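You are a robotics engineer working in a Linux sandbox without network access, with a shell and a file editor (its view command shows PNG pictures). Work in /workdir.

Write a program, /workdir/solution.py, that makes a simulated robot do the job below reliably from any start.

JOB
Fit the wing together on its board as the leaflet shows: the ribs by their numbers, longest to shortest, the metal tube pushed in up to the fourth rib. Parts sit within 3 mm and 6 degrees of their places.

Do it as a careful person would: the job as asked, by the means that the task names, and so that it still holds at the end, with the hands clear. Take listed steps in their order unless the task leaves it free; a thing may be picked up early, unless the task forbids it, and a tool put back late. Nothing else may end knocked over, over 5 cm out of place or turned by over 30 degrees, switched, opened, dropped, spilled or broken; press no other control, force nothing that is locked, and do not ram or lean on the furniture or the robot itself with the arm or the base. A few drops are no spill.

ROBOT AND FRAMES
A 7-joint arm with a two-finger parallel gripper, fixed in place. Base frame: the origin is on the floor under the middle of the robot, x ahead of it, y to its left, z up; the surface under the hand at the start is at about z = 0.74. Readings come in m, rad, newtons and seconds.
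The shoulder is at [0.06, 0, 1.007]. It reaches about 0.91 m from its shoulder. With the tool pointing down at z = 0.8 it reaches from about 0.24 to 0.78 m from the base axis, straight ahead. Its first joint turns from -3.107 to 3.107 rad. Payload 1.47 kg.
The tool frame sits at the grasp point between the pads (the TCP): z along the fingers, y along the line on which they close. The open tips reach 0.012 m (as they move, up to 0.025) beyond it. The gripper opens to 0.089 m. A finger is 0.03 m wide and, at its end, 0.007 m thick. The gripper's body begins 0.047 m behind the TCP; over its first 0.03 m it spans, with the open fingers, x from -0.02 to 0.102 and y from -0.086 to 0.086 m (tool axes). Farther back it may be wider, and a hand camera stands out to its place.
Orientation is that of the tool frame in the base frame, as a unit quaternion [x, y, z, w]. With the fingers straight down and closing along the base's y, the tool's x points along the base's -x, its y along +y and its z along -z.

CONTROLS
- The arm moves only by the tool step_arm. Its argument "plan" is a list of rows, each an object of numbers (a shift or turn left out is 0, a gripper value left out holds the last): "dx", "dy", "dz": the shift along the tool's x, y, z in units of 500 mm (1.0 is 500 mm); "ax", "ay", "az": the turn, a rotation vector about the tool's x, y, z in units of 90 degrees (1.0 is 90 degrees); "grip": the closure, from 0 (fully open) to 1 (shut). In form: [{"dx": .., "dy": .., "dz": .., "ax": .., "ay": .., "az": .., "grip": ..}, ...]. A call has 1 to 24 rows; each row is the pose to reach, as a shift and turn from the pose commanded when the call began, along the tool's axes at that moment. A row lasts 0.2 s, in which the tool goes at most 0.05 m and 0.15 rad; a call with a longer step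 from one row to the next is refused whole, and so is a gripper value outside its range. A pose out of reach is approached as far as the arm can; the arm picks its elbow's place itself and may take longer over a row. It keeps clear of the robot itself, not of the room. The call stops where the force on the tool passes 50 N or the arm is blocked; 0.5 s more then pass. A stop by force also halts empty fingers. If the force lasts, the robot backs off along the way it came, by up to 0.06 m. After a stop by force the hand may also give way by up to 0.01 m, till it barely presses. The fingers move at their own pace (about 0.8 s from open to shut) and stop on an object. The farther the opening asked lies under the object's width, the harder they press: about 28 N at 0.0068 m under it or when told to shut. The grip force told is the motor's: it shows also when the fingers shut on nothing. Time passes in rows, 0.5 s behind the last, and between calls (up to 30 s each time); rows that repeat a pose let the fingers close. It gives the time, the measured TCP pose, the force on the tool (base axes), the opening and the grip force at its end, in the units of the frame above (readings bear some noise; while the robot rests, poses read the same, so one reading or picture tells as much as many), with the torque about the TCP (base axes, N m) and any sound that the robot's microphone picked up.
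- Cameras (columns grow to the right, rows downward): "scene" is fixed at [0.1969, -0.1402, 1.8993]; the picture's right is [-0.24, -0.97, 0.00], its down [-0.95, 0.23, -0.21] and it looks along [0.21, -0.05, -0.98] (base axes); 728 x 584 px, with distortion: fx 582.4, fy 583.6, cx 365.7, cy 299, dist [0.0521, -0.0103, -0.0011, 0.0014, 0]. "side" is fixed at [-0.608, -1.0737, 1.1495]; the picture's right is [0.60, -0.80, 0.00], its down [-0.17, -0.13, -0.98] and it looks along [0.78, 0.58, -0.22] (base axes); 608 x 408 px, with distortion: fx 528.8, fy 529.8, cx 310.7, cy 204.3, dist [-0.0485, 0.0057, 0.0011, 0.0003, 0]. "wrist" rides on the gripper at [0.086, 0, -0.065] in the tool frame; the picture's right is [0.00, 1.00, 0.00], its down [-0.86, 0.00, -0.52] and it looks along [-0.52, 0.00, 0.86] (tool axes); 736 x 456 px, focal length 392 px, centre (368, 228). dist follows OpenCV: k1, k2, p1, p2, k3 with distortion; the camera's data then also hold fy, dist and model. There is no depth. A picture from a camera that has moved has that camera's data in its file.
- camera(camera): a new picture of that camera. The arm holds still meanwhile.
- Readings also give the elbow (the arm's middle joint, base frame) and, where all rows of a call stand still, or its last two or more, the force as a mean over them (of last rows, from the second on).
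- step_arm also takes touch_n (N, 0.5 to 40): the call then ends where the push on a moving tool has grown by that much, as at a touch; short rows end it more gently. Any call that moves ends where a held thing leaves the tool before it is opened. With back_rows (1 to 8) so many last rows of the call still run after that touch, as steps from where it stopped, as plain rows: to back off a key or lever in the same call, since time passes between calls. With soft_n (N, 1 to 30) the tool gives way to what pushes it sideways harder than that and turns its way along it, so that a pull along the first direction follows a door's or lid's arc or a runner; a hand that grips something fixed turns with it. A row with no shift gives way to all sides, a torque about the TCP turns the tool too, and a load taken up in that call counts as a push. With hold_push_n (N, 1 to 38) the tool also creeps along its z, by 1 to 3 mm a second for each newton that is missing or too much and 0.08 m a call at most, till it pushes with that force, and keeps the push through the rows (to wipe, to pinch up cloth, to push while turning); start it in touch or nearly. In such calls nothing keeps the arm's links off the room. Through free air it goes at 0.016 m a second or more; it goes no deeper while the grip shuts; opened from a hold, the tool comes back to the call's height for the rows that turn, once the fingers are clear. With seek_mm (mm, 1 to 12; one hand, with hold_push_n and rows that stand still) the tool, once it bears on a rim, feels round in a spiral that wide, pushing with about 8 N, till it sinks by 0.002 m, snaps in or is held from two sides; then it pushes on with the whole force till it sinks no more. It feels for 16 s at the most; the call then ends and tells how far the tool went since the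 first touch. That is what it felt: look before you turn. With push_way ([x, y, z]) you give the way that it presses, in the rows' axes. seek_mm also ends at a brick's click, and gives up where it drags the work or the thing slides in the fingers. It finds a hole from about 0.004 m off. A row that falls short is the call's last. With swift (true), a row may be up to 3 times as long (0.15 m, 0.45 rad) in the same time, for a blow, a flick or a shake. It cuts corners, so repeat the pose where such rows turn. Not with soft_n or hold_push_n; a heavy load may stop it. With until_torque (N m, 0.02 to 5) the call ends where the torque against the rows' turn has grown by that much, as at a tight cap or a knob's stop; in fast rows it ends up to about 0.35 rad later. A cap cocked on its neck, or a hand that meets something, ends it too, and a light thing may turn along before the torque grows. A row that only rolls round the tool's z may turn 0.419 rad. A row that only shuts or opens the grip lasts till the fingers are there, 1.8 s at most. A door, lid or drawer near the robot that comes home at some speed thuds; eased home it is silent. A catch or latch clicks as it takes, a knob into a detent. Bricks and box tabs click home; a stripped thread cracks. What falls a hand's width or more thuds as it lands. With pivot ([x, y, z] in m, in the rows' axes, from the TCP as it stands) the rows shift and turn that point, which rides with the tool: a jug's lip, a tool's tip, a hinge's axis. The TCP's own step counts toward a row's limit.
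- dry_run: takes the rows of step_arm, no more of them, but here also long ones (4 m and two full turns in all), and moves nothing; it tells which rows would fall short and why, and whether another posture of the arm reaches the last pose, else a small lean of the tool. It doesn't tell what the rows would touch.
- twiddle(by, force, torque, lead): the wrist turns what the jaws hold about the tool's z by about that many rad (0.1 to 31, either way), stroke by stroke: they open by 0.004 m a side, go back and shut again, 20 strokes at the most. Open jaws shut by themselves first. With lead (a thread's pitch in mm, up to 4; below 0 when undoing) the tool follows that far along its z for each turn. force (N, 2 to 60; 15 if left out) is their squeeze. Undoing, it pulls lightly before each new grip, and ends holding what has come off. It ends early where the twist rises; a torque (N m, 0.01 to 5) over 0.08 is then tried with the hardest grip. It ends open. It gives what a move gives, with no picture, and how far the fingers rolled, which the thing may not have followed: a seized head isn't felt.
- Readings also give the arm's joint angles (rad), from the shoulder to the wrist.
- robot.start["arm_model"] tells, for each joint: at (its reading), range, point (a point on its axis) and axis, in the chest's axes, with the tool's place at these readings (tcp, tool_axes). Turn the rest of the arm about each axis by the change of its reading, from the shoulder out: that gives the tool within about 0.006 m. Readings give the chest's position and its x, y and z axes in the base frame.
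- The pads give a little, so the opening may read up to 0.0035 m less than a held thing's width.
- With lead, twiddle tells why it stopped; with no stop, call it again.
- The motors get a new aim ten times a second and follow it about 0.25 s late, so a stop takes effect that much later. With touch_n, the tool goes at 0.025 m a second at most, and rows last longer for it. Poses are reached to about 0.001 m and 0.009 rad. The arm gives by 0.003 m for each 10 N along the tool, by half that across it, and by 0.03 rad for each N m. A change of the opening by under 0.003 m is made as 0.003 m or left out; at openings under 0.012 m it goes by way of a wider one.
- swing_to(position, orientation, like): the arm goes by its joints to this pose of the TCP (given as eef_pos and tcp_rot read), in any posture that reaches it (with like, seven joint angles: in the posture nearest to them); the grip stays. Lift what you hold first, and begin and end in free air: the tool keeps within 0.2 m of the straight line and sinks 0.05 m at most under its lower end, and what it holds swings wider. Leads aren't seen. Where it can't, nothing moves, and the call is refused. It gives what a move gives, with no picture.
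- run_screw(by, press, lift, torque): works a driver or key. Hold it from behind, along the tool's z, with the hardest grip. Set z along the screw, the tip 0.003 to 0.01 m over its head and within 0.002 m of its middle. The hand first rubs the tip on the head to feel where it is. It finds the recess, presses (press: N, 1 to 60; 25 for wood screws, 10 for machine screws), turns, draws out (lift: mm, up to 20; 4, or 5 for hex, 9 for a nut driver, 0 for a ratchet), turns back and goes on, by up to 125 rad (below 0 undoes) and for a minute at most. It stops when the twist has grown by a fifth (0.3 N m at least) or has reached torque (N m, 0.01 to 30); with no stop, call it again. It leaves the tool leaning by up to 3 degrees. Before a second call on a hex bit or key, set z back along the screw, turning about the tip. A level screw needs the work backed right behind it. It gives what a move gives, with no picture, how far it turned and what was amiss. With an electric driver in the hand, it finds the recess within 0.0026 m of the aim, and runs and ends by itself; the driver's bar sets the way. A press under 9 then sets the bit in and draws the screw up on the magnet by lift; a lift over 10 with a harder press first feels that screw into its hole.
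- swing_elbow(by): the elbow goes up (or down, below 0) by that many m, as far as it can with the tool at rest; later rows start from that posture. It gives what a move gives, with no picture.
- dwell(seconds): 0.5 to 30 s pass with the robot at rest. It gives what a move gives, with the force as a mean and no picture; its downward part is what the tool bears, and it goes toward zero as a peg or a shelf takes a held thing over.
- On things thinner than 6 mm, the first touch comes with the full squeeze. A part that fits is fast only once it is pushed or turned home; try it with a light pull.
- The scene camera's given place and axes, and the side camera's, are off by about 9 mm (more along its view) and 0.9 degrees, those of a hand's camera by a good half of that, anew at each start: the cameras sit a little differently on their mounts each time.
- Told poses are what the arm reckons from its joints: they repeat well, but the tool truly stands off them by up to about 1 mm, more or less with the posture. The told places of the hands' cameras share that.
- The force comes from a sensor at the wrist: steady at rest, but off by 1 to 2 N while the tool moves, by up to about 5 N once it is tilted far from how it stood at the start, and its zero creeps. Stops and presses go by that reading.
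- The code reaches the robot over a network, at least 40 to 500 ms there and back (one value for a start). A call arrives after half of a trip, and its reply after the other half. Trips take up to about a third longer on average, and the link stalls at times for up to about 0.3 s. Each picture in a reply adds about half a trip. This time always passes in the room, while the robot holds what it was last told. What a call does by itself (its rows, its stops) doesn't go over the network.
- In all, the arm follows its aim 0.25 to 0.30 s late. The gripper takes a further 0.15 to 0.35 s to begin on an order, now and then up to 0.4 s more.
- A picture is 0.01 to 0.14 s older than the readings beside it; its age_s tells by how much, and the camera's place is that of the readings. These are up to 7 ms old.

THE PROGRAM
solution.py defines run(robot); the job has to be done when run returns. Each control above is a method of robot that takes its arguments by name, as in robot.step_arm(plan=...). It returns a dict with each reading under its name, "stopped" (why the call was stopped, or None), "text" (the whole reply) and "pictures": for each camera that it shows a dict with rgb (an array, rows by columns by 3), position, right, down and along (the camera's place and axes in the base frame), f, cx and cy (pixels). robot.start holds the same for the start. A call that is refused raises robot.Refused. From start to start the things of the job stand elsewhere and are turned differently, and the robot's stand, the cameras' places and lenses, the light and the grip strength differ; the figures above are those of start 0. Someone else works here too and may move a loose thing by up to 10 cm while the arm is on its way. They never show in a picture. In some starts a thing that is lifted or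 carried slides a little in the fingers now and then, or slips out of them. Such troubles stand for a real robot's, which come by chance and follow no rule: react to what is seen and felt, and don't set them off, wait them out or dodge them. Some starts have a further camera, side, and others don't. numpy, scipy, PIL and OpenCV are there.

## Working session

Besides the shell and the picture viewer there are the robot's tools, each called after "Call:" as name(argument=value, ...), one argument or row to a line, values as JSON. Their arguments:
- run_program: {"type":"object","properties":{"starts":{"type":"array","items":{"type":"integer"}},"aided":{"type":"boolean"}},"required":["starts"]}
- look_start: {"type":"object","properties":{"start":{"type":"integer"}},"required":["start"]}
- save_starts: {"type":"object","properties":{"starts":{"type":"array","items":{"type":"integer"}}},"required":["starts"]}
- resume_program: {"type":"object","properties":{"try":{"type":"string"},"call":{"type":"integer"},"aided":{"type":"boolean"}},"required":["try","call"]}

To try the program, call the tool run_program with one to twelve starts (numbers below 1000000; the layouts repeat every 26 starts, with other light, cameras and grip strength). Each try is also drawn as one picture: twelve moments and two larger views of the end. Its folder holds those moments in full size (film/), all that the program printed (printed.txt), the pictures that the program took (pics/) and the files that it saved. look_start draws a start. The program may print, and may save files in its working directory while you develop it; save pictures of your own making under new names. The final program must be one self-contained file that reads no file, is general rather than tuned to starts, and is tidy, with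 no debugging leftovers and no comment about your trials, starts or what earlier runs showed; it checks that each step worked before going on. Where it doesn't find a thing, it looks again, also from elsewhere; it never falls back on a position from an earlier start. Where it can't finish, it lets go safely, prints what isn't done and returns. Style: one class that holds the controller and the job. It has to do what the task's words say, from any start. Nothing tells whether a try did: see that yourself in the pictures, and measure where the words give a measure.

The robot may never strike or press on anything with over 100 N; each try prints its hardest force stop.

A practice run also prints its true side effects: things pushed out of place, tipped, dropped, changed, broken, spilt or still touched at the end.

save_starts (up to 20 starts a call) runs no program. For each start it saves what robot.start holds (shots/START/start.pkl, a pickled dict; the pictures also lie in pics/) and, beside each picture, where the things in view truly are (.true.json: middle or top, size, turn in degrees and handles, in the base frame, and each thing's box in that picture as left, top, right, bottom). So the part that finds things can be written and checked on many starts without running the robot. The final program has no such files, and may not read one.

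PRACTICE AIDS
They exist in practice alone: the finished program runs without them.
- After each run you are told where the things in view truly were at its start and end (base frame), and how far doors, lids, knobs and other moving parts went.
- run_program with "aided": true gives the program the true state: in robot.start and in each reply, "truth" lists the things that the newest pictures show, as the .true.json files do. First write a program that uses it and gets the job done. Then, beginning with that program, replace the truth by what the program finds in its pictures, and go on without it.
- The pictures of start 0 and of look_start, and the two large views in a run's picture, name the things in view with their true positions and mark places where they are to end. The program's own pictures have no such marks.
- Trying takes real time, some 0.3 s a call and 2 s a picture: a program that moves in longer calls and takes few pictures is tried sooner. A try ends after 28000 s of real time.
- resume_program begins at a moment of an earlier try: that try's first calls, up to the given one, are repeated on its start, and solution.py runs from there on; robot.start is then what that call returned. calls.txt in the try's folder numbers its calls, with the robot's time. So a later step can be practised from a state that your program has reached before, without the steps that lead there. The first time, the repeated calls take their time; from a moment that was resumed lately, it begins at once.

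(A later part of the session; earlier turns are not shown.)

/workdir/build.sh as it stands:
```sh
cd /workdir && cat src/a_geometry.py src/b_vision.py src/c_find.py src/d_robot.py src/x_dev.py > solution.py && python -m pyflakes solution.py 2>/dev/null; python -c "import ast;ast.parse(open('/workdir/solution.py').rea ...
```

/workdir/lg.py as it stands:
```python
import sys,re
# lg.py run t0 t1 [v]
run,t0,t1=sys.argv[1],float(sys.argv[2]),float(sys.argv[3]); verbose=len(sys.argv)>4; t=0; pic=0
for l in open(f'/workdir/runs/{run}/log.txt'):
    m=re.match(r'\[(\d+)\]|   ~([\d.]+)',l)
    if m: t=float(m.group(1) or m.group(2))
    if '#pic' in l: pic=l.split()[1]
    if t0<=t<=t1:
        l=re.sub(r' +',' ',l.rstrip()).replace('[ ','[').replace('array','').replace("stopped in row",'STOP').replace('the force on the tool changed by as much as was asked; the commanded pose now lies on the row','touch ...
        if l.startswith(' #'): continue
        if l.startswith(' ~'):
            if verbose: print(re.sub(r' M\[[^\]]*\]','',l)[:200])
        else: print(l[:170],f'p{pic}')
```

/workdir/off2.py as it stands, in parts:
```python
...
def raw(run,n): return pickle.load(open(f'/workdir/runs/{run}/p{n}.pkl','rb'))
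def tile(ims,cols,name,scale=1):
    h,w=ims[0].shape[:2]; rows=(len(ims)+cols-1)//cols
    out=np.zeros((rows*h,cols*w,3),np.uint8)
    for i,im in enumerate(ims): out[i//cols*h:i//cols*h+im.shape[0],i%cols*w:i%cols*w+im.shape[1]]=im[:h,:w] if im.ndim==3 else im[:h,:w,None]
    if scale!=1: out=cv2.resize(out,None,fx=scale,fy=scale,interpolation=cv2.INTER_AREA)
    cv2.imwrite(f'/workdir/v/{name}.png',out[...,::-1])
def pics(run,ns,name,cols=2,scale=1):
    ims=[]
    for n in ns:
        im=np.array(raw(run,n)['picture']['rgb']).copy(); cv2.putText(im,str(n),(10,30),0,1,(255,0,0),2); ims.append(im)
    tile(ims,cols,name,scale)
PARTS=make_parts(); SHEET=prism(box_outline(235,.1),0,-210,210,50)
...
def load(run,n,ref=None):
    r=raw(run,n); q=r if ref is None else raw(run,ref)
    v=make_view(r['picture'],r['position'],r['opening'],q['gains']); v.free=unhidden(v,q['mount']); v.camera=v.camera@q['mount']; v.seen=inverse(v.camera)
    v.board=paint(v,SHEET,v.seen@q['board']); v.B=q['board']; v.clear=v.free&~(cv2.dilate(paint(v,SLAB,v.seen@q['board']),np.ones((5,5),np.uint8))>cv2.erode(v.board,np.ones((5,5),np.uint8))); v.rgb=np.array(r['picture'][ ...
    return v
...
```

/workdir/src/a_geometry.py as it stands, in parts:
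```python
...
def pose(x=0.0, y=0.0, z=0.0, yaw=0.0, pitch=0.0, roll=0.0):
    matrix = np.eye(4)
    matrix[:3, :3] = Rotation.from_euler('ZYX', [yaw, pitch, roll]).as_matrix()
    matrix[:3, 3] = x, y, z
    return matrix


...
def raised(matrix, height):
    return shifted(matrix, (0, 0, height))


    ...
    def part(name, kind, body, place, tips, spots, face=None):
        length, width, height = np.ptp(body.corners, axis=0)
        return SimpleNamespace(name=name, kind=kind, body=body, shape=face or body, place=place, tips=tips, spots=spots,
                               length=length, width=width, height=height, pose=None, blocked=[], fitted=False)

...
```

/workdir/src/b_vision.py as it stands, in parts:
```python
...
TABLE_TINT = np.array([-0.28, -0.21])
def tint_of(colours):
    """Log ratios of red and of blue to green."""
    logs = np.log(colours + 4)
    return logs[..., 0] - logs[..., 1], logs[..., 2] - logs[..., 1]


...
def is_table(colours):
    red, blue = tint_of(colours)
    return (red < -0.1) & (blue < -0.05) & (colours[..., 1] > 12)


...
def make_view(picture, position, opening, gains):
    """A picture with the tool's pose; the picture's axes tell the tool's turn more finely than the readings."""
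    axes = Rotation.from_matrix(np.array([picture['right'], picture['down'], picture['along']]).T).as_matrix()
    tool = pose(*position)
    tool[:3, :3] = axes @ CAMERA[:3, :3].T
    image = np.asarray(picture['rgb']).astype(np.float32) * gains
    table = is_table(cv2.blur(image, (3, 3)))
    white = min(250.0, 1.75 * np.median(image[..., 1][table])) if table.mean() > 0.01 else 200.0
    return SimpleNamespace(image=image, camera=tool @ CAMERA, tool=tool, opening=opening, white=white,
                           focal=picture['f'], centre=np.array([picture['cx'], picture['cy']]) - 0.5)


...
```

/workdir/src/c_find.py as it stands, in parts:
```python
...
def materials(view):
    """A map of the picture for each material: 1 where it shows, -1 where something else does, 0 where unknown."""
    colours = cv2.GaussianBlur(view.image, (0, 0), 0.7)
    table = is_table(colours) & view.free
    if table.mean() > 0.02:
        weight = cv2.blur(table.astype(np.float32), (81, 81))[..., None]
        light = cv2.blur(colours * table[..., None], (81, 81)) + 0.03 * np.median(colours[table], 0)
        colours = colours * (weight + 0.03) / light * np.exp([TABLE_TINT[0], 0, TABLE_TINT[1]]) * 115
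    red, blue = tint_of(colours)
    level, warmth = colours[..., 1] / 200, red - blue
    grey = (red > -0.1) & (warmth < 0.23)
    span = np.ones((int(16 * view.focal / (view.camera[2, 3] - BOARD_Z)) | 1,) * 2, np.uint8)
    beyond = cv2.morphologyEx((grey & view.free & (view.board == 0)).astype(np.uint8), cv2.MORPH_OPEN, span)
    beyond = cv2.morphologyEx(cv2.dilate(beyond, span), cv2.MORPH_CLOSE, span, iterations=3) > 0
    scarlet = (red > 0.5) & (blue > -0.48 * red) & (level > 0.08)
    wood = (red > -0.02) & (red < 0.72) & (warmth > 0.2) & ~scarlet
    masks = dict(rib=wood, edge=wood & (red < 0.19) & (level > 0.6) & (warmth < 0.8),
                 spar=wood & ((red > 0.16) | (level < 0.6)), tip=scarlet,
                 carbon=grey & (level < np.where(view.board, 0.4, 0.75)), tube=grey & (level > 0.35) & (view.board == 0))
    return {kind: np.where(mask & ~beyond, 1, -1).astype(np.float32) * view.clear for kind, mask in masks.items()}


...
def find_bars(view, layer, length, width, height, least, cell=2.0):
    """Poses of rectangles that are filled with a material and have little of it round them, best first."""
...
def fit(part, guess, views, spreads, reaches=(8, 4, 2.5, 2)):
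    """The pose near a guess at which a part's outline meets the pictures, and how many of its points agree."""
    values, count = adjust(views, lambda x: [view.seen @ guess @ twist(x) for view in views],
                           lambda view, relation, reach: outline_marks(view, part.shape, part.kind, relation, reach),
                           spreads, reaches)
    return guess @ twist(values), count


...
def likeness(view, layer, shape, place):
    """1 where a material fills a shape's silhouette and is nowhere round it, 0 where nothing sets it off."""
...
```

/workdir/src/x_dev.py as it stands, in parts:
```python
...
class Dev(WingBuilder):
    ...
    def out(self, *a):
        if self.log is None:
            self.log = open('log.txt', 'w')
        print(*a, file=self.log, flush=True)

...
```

View /workdir/v/a.png

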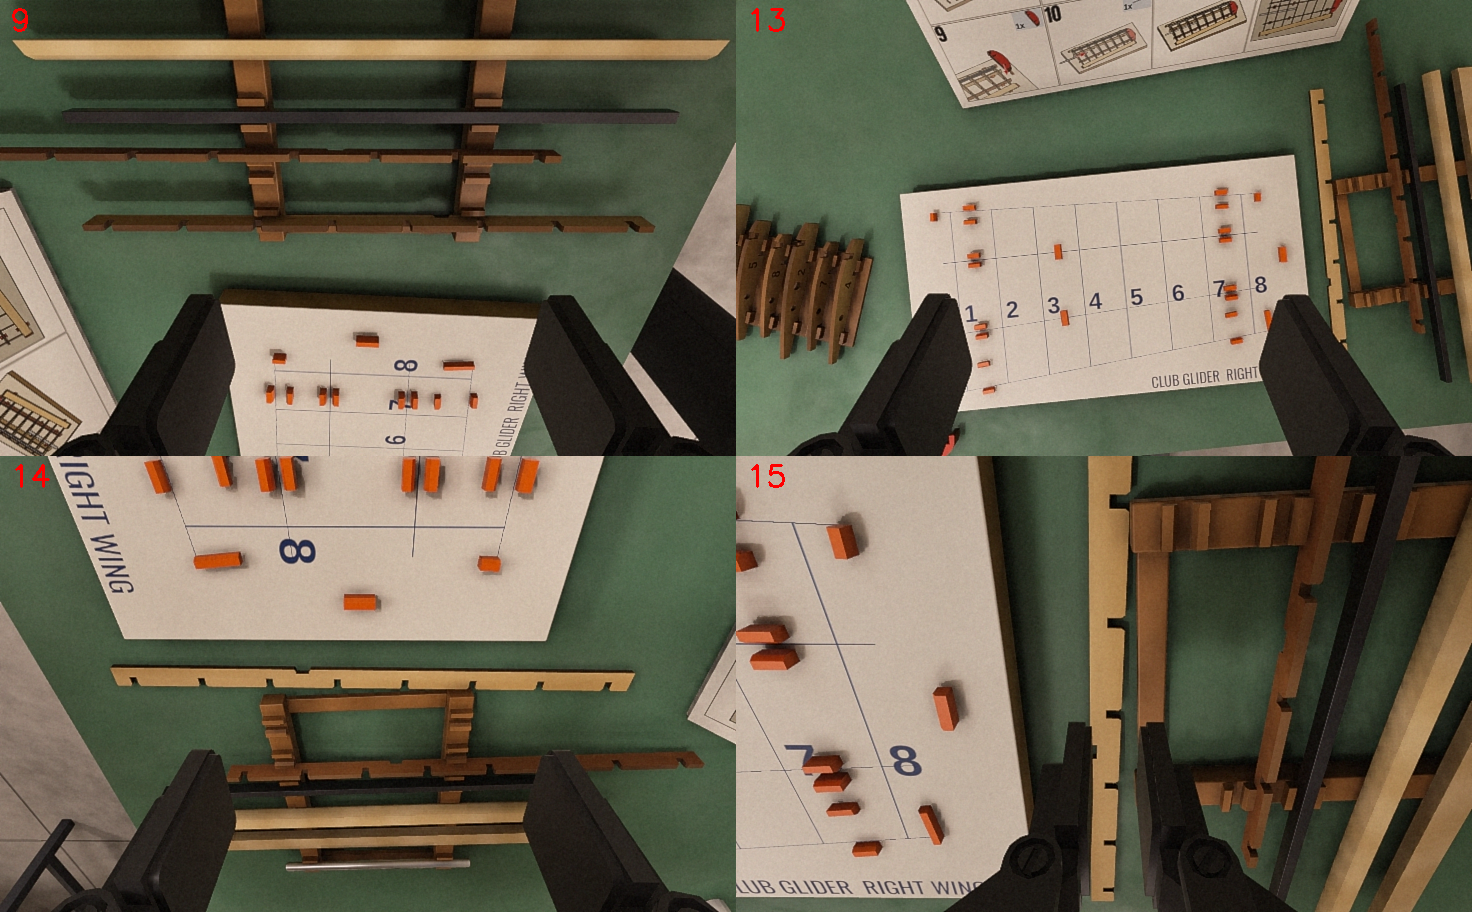

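```bash
cd /workdir && python - <<'E'
import re
def sub(f,a,b):
    s=open(f).read(); assert s.count(a)==1,(f,a,s.count(a)); open(f,'w').write(s.replace(a,b))
sub('src/b_vision.py',"""    image = np.asarray(picture['rgb']).astype(np.float32) * gains
""","""    rgb = np.asarray(picture['rgb']).astype(np.float32)
    image = rgb * gains
    burnt = (rgb[..., 0] > 248) & (image[..., 2] < 0.85 * image[..., 1])
    image[burnt, 0] = np.maximum(image[burnt, 0], 1.08 * image[burnt, 1])
""")
sub('src/c_find.py',"carbon=grey & (level < np.where(view.board, 0.4, 0.75)), tube=grey & (level > 0.35) & (view.board == 0))",
"""carbon=grey & (level < np.where(view.board, 0.4, 0.75)) | (level < 0.17) & (warmth < 0.4),
                 tube=grey & (level > 0.35) & (view.board == 0))""")
E
cat > t18.py <<'E'
from off2 import *
import re
# all 'measured' views: likeness with the logged pose
for s in [1,2,3,4,6,7,8,9,10,12,13]:
    run=f'012_start{s}'; n=0; out=[]
    for l in open(f'runs/{run}/log.txt'):
        if '#pic' in l: n=int(l.split()[1])
        m=re.match(r'\[\d+\] measured (trailing edge|carbon spar|leading edge) \[(.*?)\] ypr\[(.*?)\] (\S+)',l)
        if m:
            p=[q for q in PARTS if q.name==m.group(1)][0]
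            pl=pose(*map(float,m.group(2).split()),*np.radians(list(map(float,m.group(3).split()))))
            v=load(run,n)
            out.append(f"{p.name[:2]} p{n} {m.group(4)}->{likeness(v,materials(v)['rib' if p.kind=='edge' else p.kind],p.shape,pl):.2f}")
    print(s,out)
E
python t18.py; python lg.py 012_start2 140 300 | tail -22; python lg.py 012_start7 200 330 | tail -16
```

```text
1 ['le p20 0.89->0.88', 'tr p25 0.89->0.89', 'ca p60 0.53->0.78']
2 ['le p22 0.6->0.67', 'le p24 0.8->0.87', 'tr p29 0.55->0.73', 'tr p34 0.39->0.74', 'tr p42 0.65->0.66', 'tr p46 0.5->0.73']
3 ['le p19 0.89->0.89', 'tr p24 0.89->0.89', 'ca p56 0.37->0.66', 'ca p58 0.38->0.69', 'ca p65 0.38->0.68', 'ca p67 -0.0->0.00', 'ca p74 0.39->0.69', 'ca p76 0.38->0.70']
4 ['le p19 0.86->0.87', 'tr p24 0.86->0.86', 'ca p56 0.49->0.78']
6 ['le p22 0.89->0.89', 'tr p27 0.88->0.89', 'ca p59 0.5->0.76']
7 ['le p22 0.88->0.87']
8 ['le p19 0.89->0.89', 'tr p24 0.82->0.83']
9 ['le p19 0.86->0.86', 'tr p24 0.87->0.88', 'ca p62 0.51->0.78']
10 ['le p19 0.91->0.88']
12 ['le p19 0.96->0.96', 'tr p24 0.89->0.89']
13 ['le p19 0.89->0.89', 'tr p24 0.89->0.89', 'ca p56 0.72->0.73']
[152] guesses [] p18
[159] guesses [] p19
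[168] guesses [] p20
[178] guesses [(1.83, ([707., 7.]))] p21
[188] measured leading edge [701.4 7.9 740.3] ypr[-135.6 -0. -0. ] 0.6 True p22
[196] guesses [(1.47, ([724., 152.])), (1.65, ([702., 6.]))] p23
[203] measured leading edge [702.1 10.4 738. ] ypr[-135.6 0.1 -0. ] 0.8 True p24
[203] grip 0.0 [-0. -0. 25.3] ypr[180. 0. 180.] [702.1 10.4 763.3] ypr[44.4 0. 180. ] p24
[210] hover [0. 1.1 0. 0. -0. -0.9] 155 0.66 p25
[223] board [-0.33 0.12 0.33 0.02 0.03 -0.04] 143 p26
[223] in hand [-0. 0.11 0. 0. 0. 0.41] 25 p26
[228] lowered [0.8 -0.1 -0.9 -1.6 -3.7 -1.9] p26
[238] board [-0.12 0.27 0.13 0.03 0.26 0.09] 600 p27
[238] inspected leading edge [-1.2 -0.1 0. 0. -3. -0.3] 139 1.4 0.68 p27
[238] ===== trailing edge p27
[245] guesses [(1.66, ([729., 157.]))] p28
[253] measured trailing edge [726.5 152.7 752.2] ypr[45.8 0. 0. ] 0.55 True p29
[261] guesses [] p30
[268] guesses [] p31
[279] guesses [] p32
[287] guesses [(1.95, ([723., 151.]))] p33
[296] measured trailing edge [727. 152.8 751.9] ypr[45.7 0.2 0. ] 0.39 True p34
[221] guesses [] p27
[229] guesses [] p28
[238] guesses [] p29
[245] guesses [] p30
[253] guesses [] p31
[262] guesses [] p32
[262] TROUBLE trailing edge it is nowhere to be seen p32
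[265] ===== trailing edge p32
[275] guesses [] p33
[282] guesses [] p34
[289] guesses [] p35
[298] guesses [] p36
[306] guesses [] p37
[312] guesses [] p38
[323] guesses [] p39
[323] TROUBLE trailing edge it is nowhere to be seen p39
```

```bash
cd /workdir && cat > t19.py <<'E'
from off2 import *
ims=[]
for run,n,k in (('012_start2',29,'rib'),('012_start7',26,'edge'),('012_start2',22,'rib')):
    v=load(run,n); m=materials(v)[k]
    ims+= [v.rgb, np.dstack([(m*127+127).astype(np.uint8)]*3)]
    if n==26: print(find_bars(v,m,334,22,756,0.35))
tile(ims,2,'a')
E
python t19.py
```

```text
[]
```

View /workdir/v/a.png

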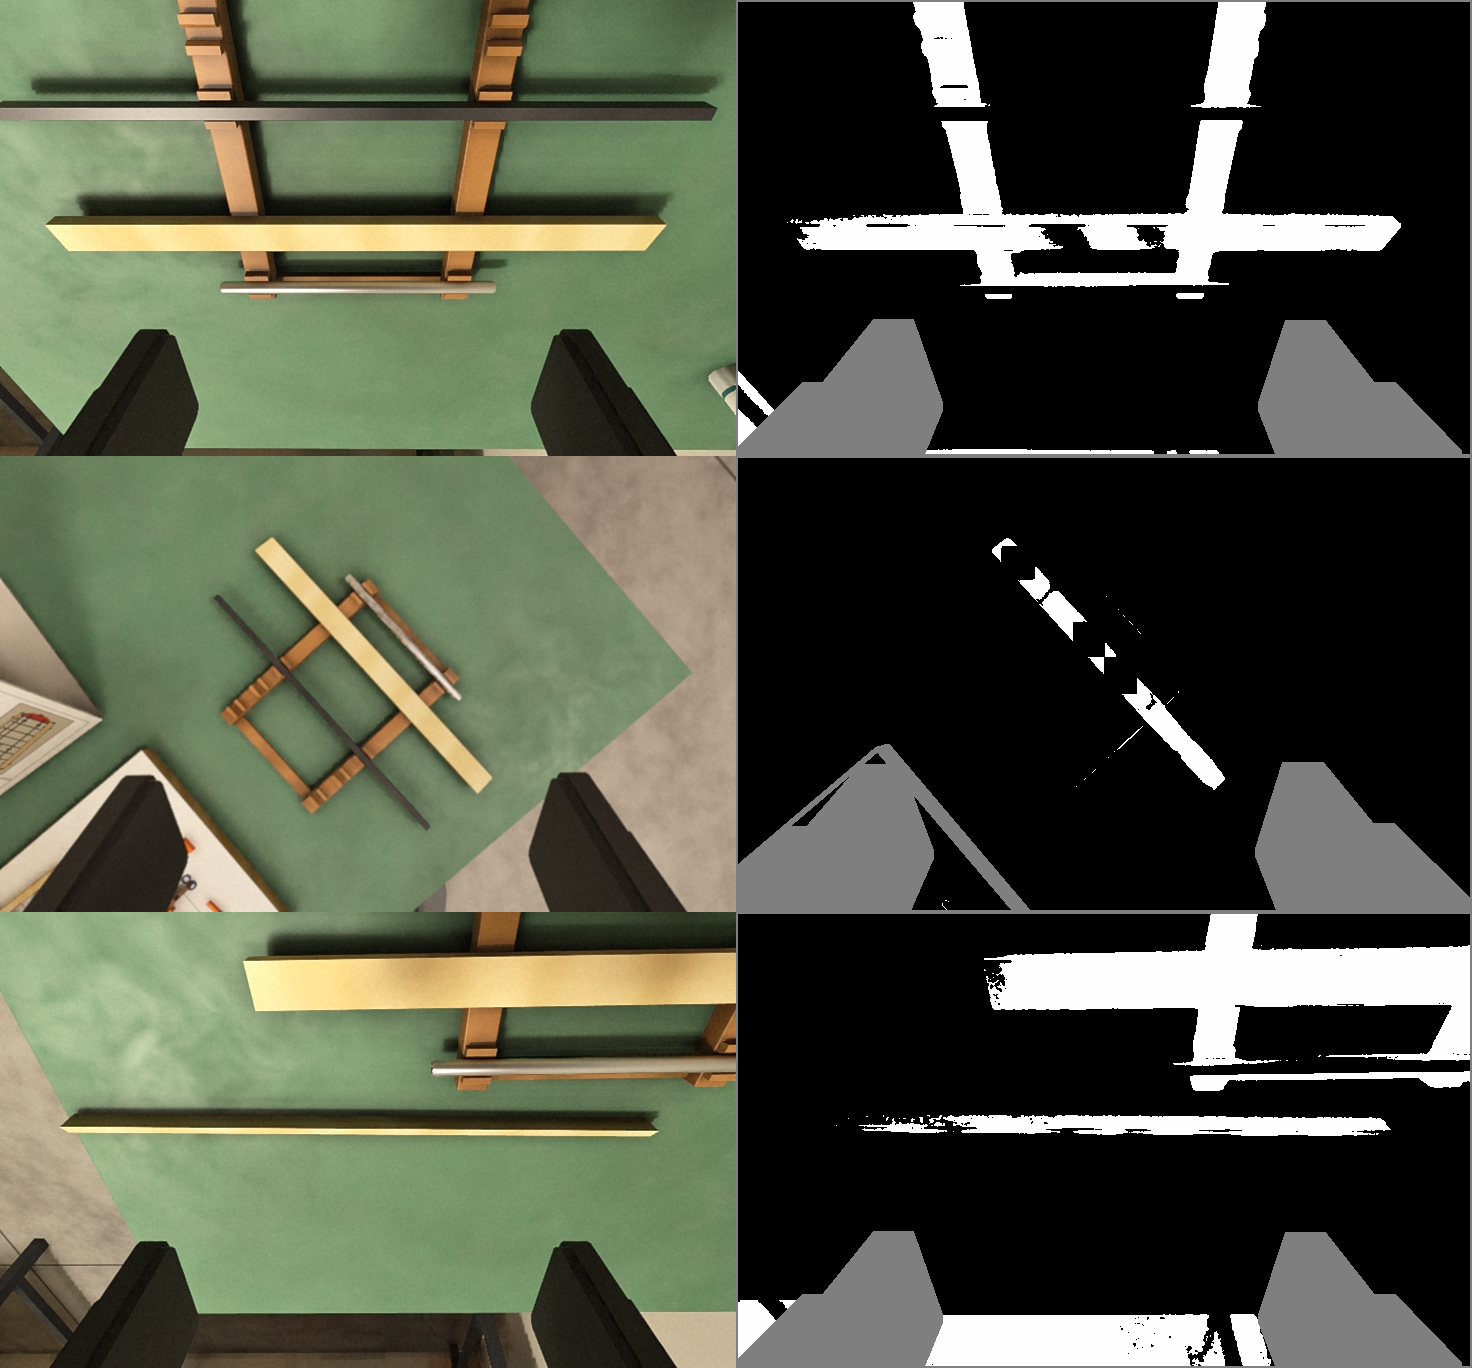

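```bash
cd /workdir && cat > t19.py <<'E'
from off2 import *
def norm(view):
    colours = cv2.GaussianBlur(view.image, (0, 0), 0.7)
    table = is_table(colours) & view.free
    weight = cv2.blur(table.astype(np.float32), (81, 81))[..., None]
    light = cv2.blur(colours * table[..., None], (81, 81)) + 0.03 * np.median(colours[table], 0)
    return colours,colours * (weight + 0.03) / light * np.exp([TABLE_TINT[0], 0, TABLE_TINT[1]]) * 115
for run,n,a,b in (('012_start2',29,(70,236),(640,236)),('012_start7',26,(270,92),(478,320)),('012_start2',22,(80,215),(640,220))):
    v=load(run,n); c,m=norm(v); print(run,n,v.raw['gains'],v.white)
    for s in np.linspace(0,1,10):
        x,y=(np.array(a)*(1-s)+np.array(b)*s).astype(int)
        print(v.rgb[y,x],np.round(tint_of(c[y,x]),2),np.round(tint_of(m[y,x]),2),round(m[y,x,1]/200,2), 'table',v.rgb[y+30,x-5],np.round(tint_of(c[y+30,x-5]),2))
E
python t19.py
```

```text
012_start2 29 [0.95 1.   1.16] 246.75
[255 245 179] [ 0.05 -0.16] [-0.02 -0.23] 0.89 table [139 170 124] [-0.24 -0.15]
[255 229 150] [ 0.08 -0.27] [ 0.01 -0.33] 1.06 table [149 173 131] [-0.21 -0.13]
[251 223 143] [ 0.08 -0.28] [ 0.01 -0.34] 1.07 table [140 167 125] [-0.23 -0.14]
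[251 230 160] [ 0.08 -0.2 ] [ 0.   -0.24] 1.46 table [174 124  83] [ 0.27 -0.24]
[254 233 167] [ 0.08 -0.18] [-0.01 -0.19] 2.08 table [36 40 26] [-0.17 -0.24]
[252 224 151] [ 0.08 -0.25] [ 0.   -0.24] 2.14 table [34 41 28] [-0.2  -0.22]
[252 226 149] [ 0.08 -0.26] [ 0.03 -0.24] 2.01 table [89 57 28] [ 0.37 -0.51]
[250 220 147] [ 0.08 -0.25] [ 0.06 -0.25] 1.38 table [104 131  89] [-0.27 -0.22]
[246 217 141] [ 0.07 -0.27] [ 0.05 -0.26] 1.26 table [109 137  95] [-0.27 -0.2 ]
[247 219 143] [ 0.06 -0.27] [ 0.06 -0.26] 1.12 table [106 138  95] [-0.29 -0.2 ]
012_start7 26 [0.91 1.   1.1 ] 232.75
[240 210 143] [ 0.03 -0.28] [ 0.05 -0.26] 0.95 table [ 94 116  81] [-0.3  -0.25]
[235 205 142] [ 0.03 -0.26] [ 0.04 -0.23] 1.03 table [ 89 108  78] [-0.28 -0.23]
[237 207 142] [ 0.04 -0.27] [ 0.02 -0.24] 1.14 table [49 42 20] [ 0.06 -0.48]
[236 205 142] [ 0.04 -0.27] [ 0.01 -0.24] 1.31 table [ 89 104  76] [-0.24 -0.21]
[235 207 143] [ 0.03 -0.27] [ 0.   -0.25] 1.19 table [ 95 112  81] [-0.24 -0.21]
[236 208 153] [ 0.02 -0.21] [-0.  -0.2] 1.19 table [ 90 105  78] [-0.24 -0.2 ]
[234 206 147] [ 0.03 -0.24] [-0.   -0.23] 1.26 table [126 105  68] [ 0.08 -0.32]
[228 197 131] [ 0.05 -0.31] [ 0.01 -0.32] 1.0 table [103 121  91] [-0.25 -0.18]
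[227 196 130] [ 0.05 -0.3 ] [ 0.01 -0.32] 0.92 table [110 127  96] [-0.24 -0.17]
[233 204 147] [ 0.03 -0.23] [-0.   -0.25] 0.89 table [120 143 106] [-0.27 -0.19]
012_start2 22 [0.95 1.   1.16] 250.0
[255 253 193] [-0.01 -0.17] [-0.08 -0.25] 0.75 table [195 178 151] [ 0.03 -0.01]
[223 203 145] [ 0.06 -0.22] [-0.03 -0.3 ] 0.63 table [157 181 137] [-0.19 -0.13]
[255 255 198] [-0.03 -0.14] [-0.1  -0.21] 0.79 table [140 168 124] [-0.23 -0.16]
[241 220 153] [ 0.06 -0.25] [-0.  -0.3] 0.73 table [134 162 118] [-0.23 -0.16]
[255 252 195] [-0.02 -0.13] [-0.06 -0.17] 0.89 table [130 158 114] [-0.24 -0.17]
[255 242 184] [ 0.01 -0.16] [-0.02 -0.19] 0.86 table [126 153 112] [-0.25 -0.17]
[255 233 163] [ 0.08 -0.23] [ 0.06 -0.24] 0.91 table [115 149 106] [-0.3  -0.19]
[255 236 172] [ 0.07 -0.21] [ 0.06 -0.22] 0.92 table [123 152 108] [-0.26 -0.19]
[255 229 165] [ 0.08 -0.19] [ 0.06 -0.19] 1.01 table [117 144 100] [-0.26 -0.2 ]
[251 236 174] [ 0.01 -0.15] [-0.01 -0.15] 1.08 table [114 139  99] [-0.25 -0.19]
```

```bash
cd /workdir && python - <<'E'
def sub(f,a,b):
    s=open(f).read(); assert s.count(a)==1,(f,a,s.count(a)); open(f,'w').write(s.replace(a,b))
sub('src/c_find.py',"""    grey = (red > -0.1) & (warmth < 0.23)
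""","""    pale = (red > -0.11) & (blue < -0.14) & (warmth > 0.1) & (level > 0.6)
    grey = (red > -0.1) & (warmth < 0.23) & ~pale
""")
sub('src/c_find.py',"wood = (red > -0.02) & (red < 0.72) & (warmth > 0.2) & ~scarlet","wood = ((red > -0.02) & (warmth > 0.2) | pale) & (red < 0.72) & ~scarlet")
E
cat > t20.py <<'E'
from off2 import *
import re,sys
for s in [1,2,3,4,6,7,8,9,10,12,13]:
    run=f'012_start{s}'; n=0; out=[]; seen=set()
    for l in open(f'runs/{run}/log.txt'):
        if '#pic' in l: n=int(l.split()[1])
        if '=====' in l: part=[q for q in PARTS if q.name==l.split('===== ')[1].strip()][0]
        if 'guesses' in l and part.name not in seen and part.kind in sys.argv[1:]:
            seen.add(part.name); wide=load(run,n)
            length, width = (104, 24) if part.kind == 'tip' else (part.length, 22 if part.width > 20 else min(part.width, 6))
            layer=materials(wide)[part.kind]; g=[]
            for bar in find_bars(wide, layer, length, width, 756, 0.35)[:6]:
                place, _ = fit(part, raised(bar, -10), [wide], [6, 4, 3, 0.1, 15, 20])
                g.append((round(likeness(wide, layer, part.shape, place),2),*bar[:2,3].round().astype(int).tolist()))
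            print(s,part.name,n,re.sub(r'array|\s+','',l.split('guesses')[1]),'->',g)
E
python t18.py; python t20.py edge carbon
```

```text
1 ['le p20 0.89->0.89', 'tr p25 0.89->0.89', 'ca p60 0.53->0.78']
2 ['le p22 0.6->0.77', 'le p24 0.8->0.95', 'tr p29 0.55->0.85', 'tr p34 0.39->0.85', 'tr p42 0.65->0.86', 'tr p46 0.5->0.85']
3 ['le p19 0.89->0.89', 'tr p24 0.89->0.89', 'ca p56 0.37->0.66', 'ca p58 0.38->0.69', 'ca p65 0.38->0.69', 'ca p67 -0.0->0.00', 'ca p74 0.39->0.69', 'ca p76 0.38->0.70']
4 ['le p19 0.86->0.89', 'tr p24 0.86->0.88', 'ca p56 0.49->0.78']
6 ['le p22 0.89->0.89', 'tr p27 0.88->0.89', 'ca p59 0.5->0.76']
7 ['le p22 0.88->0.88']
8 ['le p19 0.89->0.89', 'tr p24 0.82->0.87']
9 ['le p19 0.86->0.88', 'tr p24 0.87->0.89', 'ca p62 0.51->0.78']
10 ['le p19 0.91->0.94']
12 ['le p19 0.96->0.99', 'tr p24 0.89->0.90']
13 ['le p19 0.89->0.89', 'tr p24 0.89->0.89', 'ca p56 0.72->0.73']
1 leading edge 19 [(1.52,([516.,-438.])),(1.97,([520.,-398.]))] -> [(0.52, 516, -438), (0.96, 523, -398)]
1 trailing edge 24 [(2.0,([516.,-438.]))] -> [(1.0, 514, -437)]
1 carbon spar 59 [(1.62,([522.,-366.]))] -> [(0.62, 522, -366)]
2 leading edge 18 [] -> [(0.51, 729, 155), (0.67, 701, 10)]
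2 trailing edge 28 [(1.66,([729.,157.]))] -> [(1.0, 727, 154)]
3 leading edge 18 [(1.94,([668.,174.])),(1.47,([699.,146.]))] -> [(0.94, 668, 174), (0.47, 699, 146)]
3 trailing edge 23 [(2.0,([700.,150.]))] -> [(1.0, 700, 150)]
3 carbon spar 55 [(1.55,([643.,194.]))] -> [(0.55, 643, 194)]
4 leading edge 18 [(1.5,([759.,123.])),(1.88,([729.,149.]))] -> [(0.52, 759, 123), (0.89, 729, 149)]
4 trailing edge 23 [(1.96,([762.,126.]))] -> [(0.99, 761, 124)]
4 carbon spar 55 [(1.57,([706.,173.]))] -> [(0.57, 706, 173)]
6 leading edge 21 [(1.52,([493.,-385.])),(1.81,([493.,-345.]))] -> [(0.52, 493, -385), (0.86, 491, -345)]
6 trailing edge 26 [(2.0,([495.,-384.]))] -> [(1.0, 495, -384)]
6 carbon spar 58 [(1.58,([497.,-312.]))] -> [(0.58, 497, -312)]
7 leading edge 21 [(1.95,([645.,71.]))] -> [(0.52, 673, 42), (0.97, 642, 68)]
7 trailing edge 26 [] -> [(1.0, 673, 42)]
8 leading edge 18 [(1.48,([683.,105.])),(1.77,([654.,131.]))] -> [(0.52, 683, 105), (0.77, 652, 130)]
8 trailing edge 23 [(1.96,([683.,105.]))] -> [(0.98, 682, 104)]
9 leading edge 18 [(1.96,([610.,169.]))] -> [(0.5, 641, 143), (0.96, 609, 167)]
9 trailing edge 23 [(1.68,([644.,146.]))] -> [(0.99, 640, 141)]
9 carbon spar 61 [(1.62,([588.,191.]))] -> [(0.62, 588, 191)]
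10 leading edge 18 [(1.52,([434.,-542.])),(1.73,([490.,-659.]))] -> [(0.75, 490, -659), (0.52, 436, -542)]
12 leading edge 18 [(1.69,([429.,-637.])),(1.51,([483.,-490.]))] -> [(0.69, 429, -637), (0.52, 483, -490)]
12 trailing edge 23 [(2.0,([482.,-490.]))] -> [(1.0, 480, -490)]
13 leading edge 18 [(1.91,([777.,91.])),(1.53,([796.,56.]))] -> [(0.89, 780, 93), (0.53, 796, 56)]
13 trailing edge 23 [(1.89,([796.,57.]))] -> [(0.89, 796, 57)]
13 carbon spar 55 [(1.65,([760.,119.]))] -> [(0.65, 760, 119)]
```

```bash
cd /workdir && python lg.py 012_start10 150 215 v | cut -c1-230 | head -50; cat > t17.py <<'E'
from off2 import *
pics('012_start10',[19,20,21,22],'a',2)
E
python t17.py
```

```text
 ~151.3 at [512.9 -561.3 865. ] h-103 e[0.2 0.1 -0.5 1.7 -1.7 0.1] F[-0.3, -1.5, 0.1] o88.8 g0.2 swing
 ~152.1 at [512.9 -561.3 853.2] h-103 e[0.8 0.1 -0.3 1.2 1.3 1.6] F[-1.0, -1.4, 0.3] o88.8 g0.0
[153] measured leading edge [490.3 -660.8 739.2] ypr[166.9 -0.1 0. ] 0.91 True p19
[153] grip 1.7 [107.2 -0. 27.5] ypr[180. -9.7 180. ] [385.9 -636.5 766.7] ypr[-13.1 -9.7 180. ] p19
 ~158.0 at [370.8 -633. 865. ] h-13 e[-0.3 0.2 0.4 1.2 -0.9 0.9] F[-0.1, -0.1, -0.3] o19.6 g0.2
 ~159.6 at [370.8 -633. 865. ] h-13 e[0.2 0.2 -0.4 -0.6 1.3 0.8] F[-0.3, -0.2, -0.3] o19.6 g0.0 swing
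 ~161.2 at [370.8 -633. 823.6] h-13 e[0.5 0.7 -1.6 -0.6 1.3 0.8] F[0.0, -0.1, -0.6] o19.6 g0.0
[162] hover [0. -0.2 0. -0. -0. 1. ] 116 0.95 p20
 ~163.6 at [385.9 -636.4 794.7] h-13 e[-0.1 0.4 -0.3 1.2 -0.8 -0.1] F[-0.3, -0.3, -0.6] o19.6 g0.1
 ~166.4 at [385.9 -636.4 766.7] h-13 e[0.3 0.3 -0.9 -2.7 1.6 1.5] F[-0.2, -0.3, 0.6] o19.2 g0.0 {5}
 ~167.9 at [385.9 -636.4 766.7] h-13 e[0.2 0.1 -0.6 -2.7 1.6 1.5] F[-0.2, -0.3, 1.3] o9.2 g27.8
 ~169.3 at [385.9 -636.4 796.7] h-13 e[0.1 0. -0.6 -2.7 1.6 1.5] F[-0.4, 0.1, -0.7] o9.2 g28.1
 ~174.2 at [503.7 -252.3 811.6] h88 e[0.2 -0.2 -0.2 0.7 1.3 -2.1] F[-0.1, 0.8, -0.3] o9.2 g27.6
[175] board [0.21 -0.19 -0.02 -0.03 -0.04 0.14] 203 p21
[175] in hand [0. 0.59 0. 0. -0. -2.6 ] 43 p21
 ~176.4 at [503.2 -252.4 804.6] h88 e[0. -0.1 0.2 0.2 1.3 0.6] F[-0.2, 0.7, -0.2] o9.2 g27.7
 ~179.4 at [503.2 -252.4 784.6] h88 e[1.3 0.8 -8.1 -2.7 -7.3 0.3] F[-0.7, 0.5, 0.3] o9.2 g28.1 {5} STOP 12: touch's line, as far along as the tool got
[179] lowered [0.8 0.8 -5.2 -2.7 -7.3 0.3] p21
 ~180.3 at [503.2 -252.4 795.8] h88 e[-0.3 -0.1 -0.5 0.2 1.3 0.6] F[-0.3, 0.2, -0.3] o9.2 g28.1
 ~181.1 at [503.2 -253.4 795.8] h88 e[-0.2 0.2 -0.1 0.2 1.3 0.6] F[-0.1, 0.3, -0.5] o9.2 g28.6
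 ~182.9 at [503.2 -253.4 784.6] h88 e[0.8 0.9 -8.5 -2.6 -4.4 -1.1] F[-0.5, 0.8, -0.1] o9.2 g27.5 {5} STOP 6: touch's line, as far along as the tool got
[183] lowered [0.3 0.9 -5.5 -2.6 -4.4 -1.1] p21
 ~183.7 at [503.2 -253.4 796.1] h88 e[-0.1 0.3 -0.2 -2.6 -4.4 -1.1] F[0.0, 0.5, -0.6] o9.2 g27.8
 ~184.6 at [503.2 -251.4 796.1] h88 e[-0.2 0.2 -0.2 -2.6 -4.4 -1.1] F[-0.1, 0.5, -0.4] o9.2 g27.8
 ~186.1 at [503.2 -251.4 784.6] h88 e[0.8 0.3 -8.2 -2.6 -4.4 -1.1] F[0.0, 0.4, -0.2] o9.2 g28.3 {5} STOP 4: touch's line, as far along as the tool got
[186] lowered [0.3 0.3 -5.3 -2.6 -4.4 -1.1] p21
 ~186.9 at [503.2 -251.4 795.8] h88 e[-0.4 0.2 -0.5 -2.6 -4.4 -1.1] F[0.0, 0.4, -0.6] o9.2 g28.0
 ~187.8 at [503.1 -254.6 795.8] h88 e[-0.5 -0.2 -0.4 -2.8 -4.4 1.7] F[-0.2, 0.5, -0.3] o9.2 g27.7
 ~189.5 at [503.1 -254.6 784.6] h88 e[0.9 0.1 -8.5 -2.6 -4.4 -1.1] F[-0.4, 1.1, 0.2] o9.2 g28.0 {5} STOP 6: touch's line, as far along as the tool got
[190] lowered [0.4 0.1 -5.5 -2.6 -4.4 -1.1] p21
 ~190.4 at [503.1 -254.6 796.1] h88 e[-0.6 0. 0. -2.6 -4.4 -1.1] F[-0.3, 0.8, -0.5] o9.2 g28.3
 ~191.2 at [503.3 -250.2 796.1] h88 e[-0.3 0.2 0.4 -2.6 -4.4 -1.1] F[0.2, 0.7, -0.4] o9.2 g28.2
 ~192.7 at [503.3 -250.2 784.6] h88 e[0.8 0.1 -8.3 -2.6 -4.4 -1.1] F[-0.1, 0.6, 0.0] o9.2 g28.2 {5} STOP 4: touch's line, as far along as the tool got
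[193] lowered [0.3 0.1 -5.4 -2.6 -4.4 -1.1] p21
 ~193.5 at [503.3 -250.2 795.9] h88 e[-0.5 0. -0.1 -2.6 -4.4 -1.1] F[-0.2, 0.2, -0.5] o9.2 g28.8
 ~194.3 at [503.1 -255.9 795.9] h88 e[0.1 -0.1 0.1 0.4 4. -0.8] F[0.1, 0.9, -0.4] o9.2 g28.0
 ~196.1 at [503.1 -255.9 784.6] h88 e[0.5 0.8 -8.4 -1.4 -3. 1.9] F[-0.3, 0.8, 0.2] o9.2 g27.3 {5} STOP 6: touch's line, as far along as the tool got
[196] lowered [-0. 0.8 -5.4 -1.4 -3. 1.9] p21
 ~196.9 at [503.1 -255.9 795.9] h88 e[-0.3 0.6 -0.4 -2.6 -1.4 0.4] F[-0.1, 0.4, -0.6] o9.2 g28.1
 ~197.8 at [503.3 -248.9 795.9] h88 e[-0.4 0.1 -0.1 -2.6 -1.4 0.4] F[0.0, 0.7, -0.6] o9.2 g27.7
 ~199.3 at [503.3 -248.9 784.6] h88 e[0.8 -0.1 -8.2 -1.4 -3. 1.9] F[-0.4, 0.4, -0.1] o9.2 g28.3 {5} STOP 4: touch's line, as far along as the tool got
[199] lowered [0.2 -0.1 -5.3 -1.4 -3. 1.9] p21
 ~200.1 at [503.3 -248.9 795.8] h88 e[-0.6 0.2 -0.3 -2.6 -1.4 0.4] F[0.0, 0.2, -1.1] o9.2 g28.1
 ~200.9 at [503.2 -252.4 795.8] h88 e[-0.7 -0.3 -0.5 -1.4 -3. 1.9] F[0.0, 0.8, -0.2] o9.2 g27.7
 ~202.7 at [503.2 -252.4 784.6] h88 e[0.9 -0.4 -8.4 -1.4 -3. 1.9] F[-0.2, 0.9, 0.5] o9.2 g27.9 {5} STOP 6: touch's line, as far along as the tool got
[203] lowered [0.4 -0.4 -5.4 -1.4 -3. 1.9] p21
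 ~203.9 at [503.2 -252.4 793. ] h88 e[-0.6 -0.4 0. -1.4 -3. 1.9] F[0.0, 0.7, -0.1] o16.8 g0.1
 ~205.4 at [503.2 -252.4 838. ] h88 e[-0.6 0.1 -0.2 -2.8 -4.4 1.7] F[-0.1, 1.3, -0.1] o16.8 g0.1
 ~208.8 at [555.8 -147.1 897.3] h-2 e[-0.2 0.4 0.6 2.2 3.9 0.8] F[-0.3, 0.5, -0.3] o88.8 g0.0
 ~210.1 at [555.8 -147.1 897.3] h-2 e[0.1 0. 0. 2. -4.2 0.9] F[-0.1, 0.5, -0.3] o88.8 g0.0 swing
```

View /workdir/v/a.png

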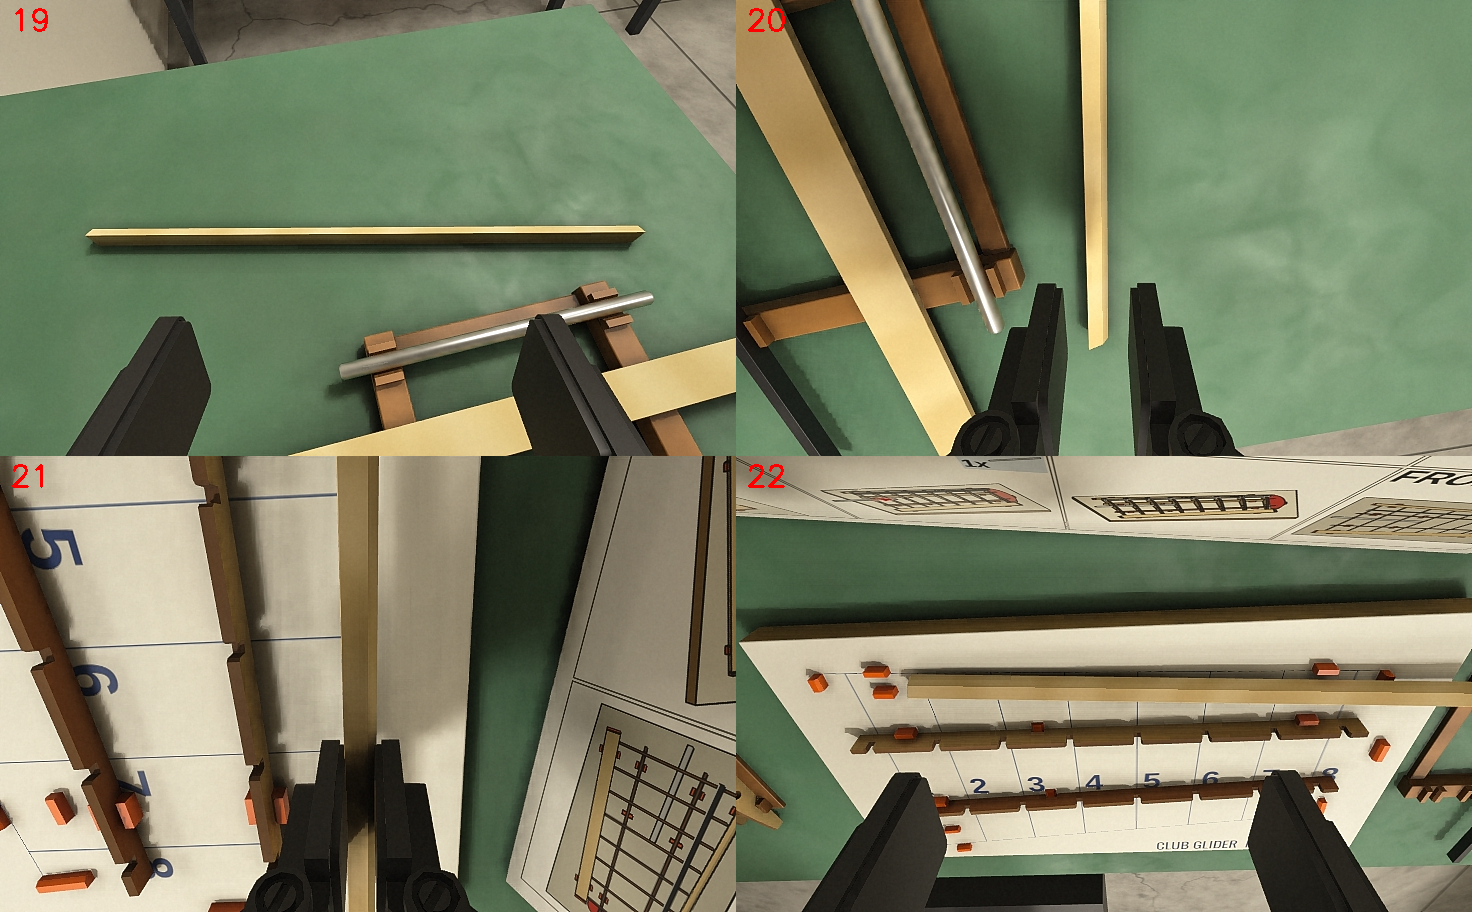

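```bash
cd /workdir && awk '$2>160 && $2<182' runs/012_start10/calls.txt; cat > solution.py <<'E'
def run(robot):
    r = robot.camera(camera='scene')
    print(r['time_s'], r['eef_pos'], [(t['name'], t['centre'], t['yaw']) for t in r['truth'] if 'leading' in t['name']])
E
```

```text
110 161.2 s step_arm
111 162.3 s dwell
112 162.4 s camera
113 163.6 s step_arm
114 166.4 s step_arm
115 167.9 s step_arm
116 169.3 s step_arm
117 174.2 s step_arm
118 175.3 s dwell
119 175.4 s camera
120 176.4 s step_arm
121 179.4 s step_arm
122 180.3 s step_arm
123 181.1 s step_arm
```

Call:
resume_program(
  try="012_start10",
  call=115,
  aided=true,
)

```text
start 10: the program crashed; ended at 168 s after 1 calls; force stops 0; side effects: wing nose is still touched; picture: runs/013_start10/film.png
truly, at the start (base frame, m): main spar middle [0.437, -0.406, 0.759], turned 0.0 degrees; rear spar middle [0.437, -0.438, 0.758], turned 0.0 degrees; leading edge middle [0.49, -0.66, 0.747], turned 167.0 degrees; trailing edge middle [0.436, -0.541, 0.756], turned 0.0 degrees; carbon spar middle [0.436, -0.469, 0.756], turned 0.0 degrees; joiner tube middle [0.435, -0.582, 0.756], turned 0.0 degrees; plywood rib middle [0.409, 0.288, 0.757], turned -87.0 degrees; plywood rib middle [0.413, 0.21, 0.757], turned -87.0 degrees; plywood rib middle [0.406, 0.34, 0.756], turned -87.0 degrees; plywood rib middle [0.416, 0.158, 0.756], turned -87.0 degrees; plywood rib middle [0.41, 0.262, 0.756], turned -87.0 degrees; plywood rib middle [0.407, 0.314, 0.755], turned -87.0 degrees; plywood rib middle [0.414, 0.184, 0.755], turned -87.0 degrees; plywood rib middle [0.411, 0.236, 0.754], turned -87.0 degrees; wing tip block middle [0.541, 0.339, 0.748], turned -13.0 degrees; building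 board middle [0.425, -0.15, 0.753], turned -90.0 degrees
truly, at the end (base frame, m): main spar middle [0.465, -0.146, 0.767], turned -90.0 degrees; rear spar middle [0.398, -0.146, 0.766], turned -87.0 degrees; leading edge middle [0.438, -0.649, 0.747], turned 167.0 degrees; trailing edge middle [0.436, -0.541, 0.756], turned 0.0 degrees; carbon spar middle [0.436, -0.469, 0.756], turned 0.0 degrees; joiner tube middle [0.435, -0.582, 0.756], turned 0.0 degrees; plywood rib middle [0.409, 0.288, 0.757], turned -87.0 degrees; plywood rib middle [0.413, 0.21, 0.757], turned -87.0 degrees; plywood rib middle [0.406, 0.34, 0.756], turned -87.0 degrees; plywood rib middle [0.416, 0.158, 0.756], turned -87.0 degrees; plywood rib middle [0.41, 0.262, 0.756], turned -87.0 degrees; plywood rib middle [0.407, 0.314, 0.755], turned -87.0 degrees; plywood rib middle [0.414, 0.184, 0.755], turned -87.0 degrees; plywood rib middle [0.411, 0.236, 0.754], turned -87.0 degrees; wing tip block middle [0.541, 0.339, 0.748], turned -13.0 degrees; strip rest middle [0.436, -0.493, 0.748], turned -90.0 degrees
Traceback (most recent call last):
  File "solution.py", line 3, in run
    print(r['time_s'], r['eef_pos'], [(t['name'], t['centre'], t['yaw']) for t in r['truth'] if 'leading' in t['name']])
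          ~^^^^^^^^^^
KeyError: 'time_s'
```

```bash
cd /workdir && sh build.sh; ls runs | tr '\n' ' '; ls runs/010_start25 runs/*_start25/pics 2>/dev/null | head -30; python - <<'E'
import pickle,numpy as np,glob
for s in (25,40,51,77):
    d=pickle.load(open(f'shots/{s}/start.pkl','rb'))
    print(s,[(k,np.array(p['rgb']).mean().round(2),np.array(p['rgb']).max(),np.array(p['rgb']).std().round(2)) for k,p in d['pictures'].items()])
from PIL import Image
for f in sorted(glob.glob('runs/*_start25/pics/*.png'))[:8]:
    a=np.array(Image.open(f)); print(f,a.mean().round(2),a.max())
E
grep -h " board \[" runs/012_start{1,4,6,13,9}/log.txt | awk '{print $NF}' | sort -n | head -20 | tr '\n' ' '
```

```text
002_start1 004_start0 006_start11 006_start25 007_start0 008_start0 009_start11 010_start0 010_start1 010_start13 010_start16 010_start20 010_start21 010_start22 010_start24 010_start32 010_start4 010_start5 010_start8 011_start0 011_start11 012_start1 012_start10 012_start12 012_start13 012_start2 012_start3 012_start4 012_start5 012_start6 012_start7 012_start8 012_start9 013_start10 runs/006_start25/pics:
000_scene.json
000_scene.png
000_side.json
000_side.png
000_wrist.json
000_wrist.png
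001_wrist.json
001_wrist.png
002_scene.json
002_scene.png
004_wrist.json
004_wrist.png
005_scene.json
005_scene.png
008_wrist.json
008_wrist.png
009_scene.json
009_scene.png
012_wrist.json
012_wrist.png
013_scene.json
013_scene.png
017_wrist.json
017_wrist.png
018_scene.json
018_scene.png
25 [('scene', np.float64(6.17), np.uint8(12), np.float64(1.26)), ('wrist', np.float64(6.46), np.uint8(17), np.float64(2.14)), ('side', np.float64(7.77), np.uint8(13), np.float64(1.12))]
40 [('scene', np.float64(5.18), np.uint8(45), np.float64(0.91)), ('wrist', np.float64(6.23), np.uint8(11), np.float64(1.0)), ('side', np.float64(6.91), np.uint8(11), np.float64(0.89))]
51 [('scene', np.float64(136.66), np.uint8(255), np.float64(52.4)), ('wrist', np.float64(112.42), np.uint8(239), np.float64(47.73)), ('side', np.float64(131.86), np.uint8(255), np.float64(52.26))]
77 [('scene', np.float64(138.51), np.uint8(255), np.float64(52.76)), ('wrist', np.float64(106.79), np.uint8(249), np.float64(45.01)), ('side', np.float64(130.02), np.uint8(255), np.float64(58.84))]
runs/006_start25/pics/000_scene.png 6.17 12
runs/006_start25/pics/000_side.png 7.77 13
runs/006_start25/pics/000_wrist.png 6.46 17
runs/006_start25/pics/001_wrist.png 4.9 15
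runs/006_start25/pics/002_scene.png 6.16 12
runs/006_start25/pics/004_wrist.png 5.29 16
runs/006_start25/pics/005_scene.png 6.16 12
runs/006_start25/pics/008_wrist.png 6.48 17
35 54 56 57 59 64 77 84 85 93 97 99 102 102 107 113 116 117 117 118 
```

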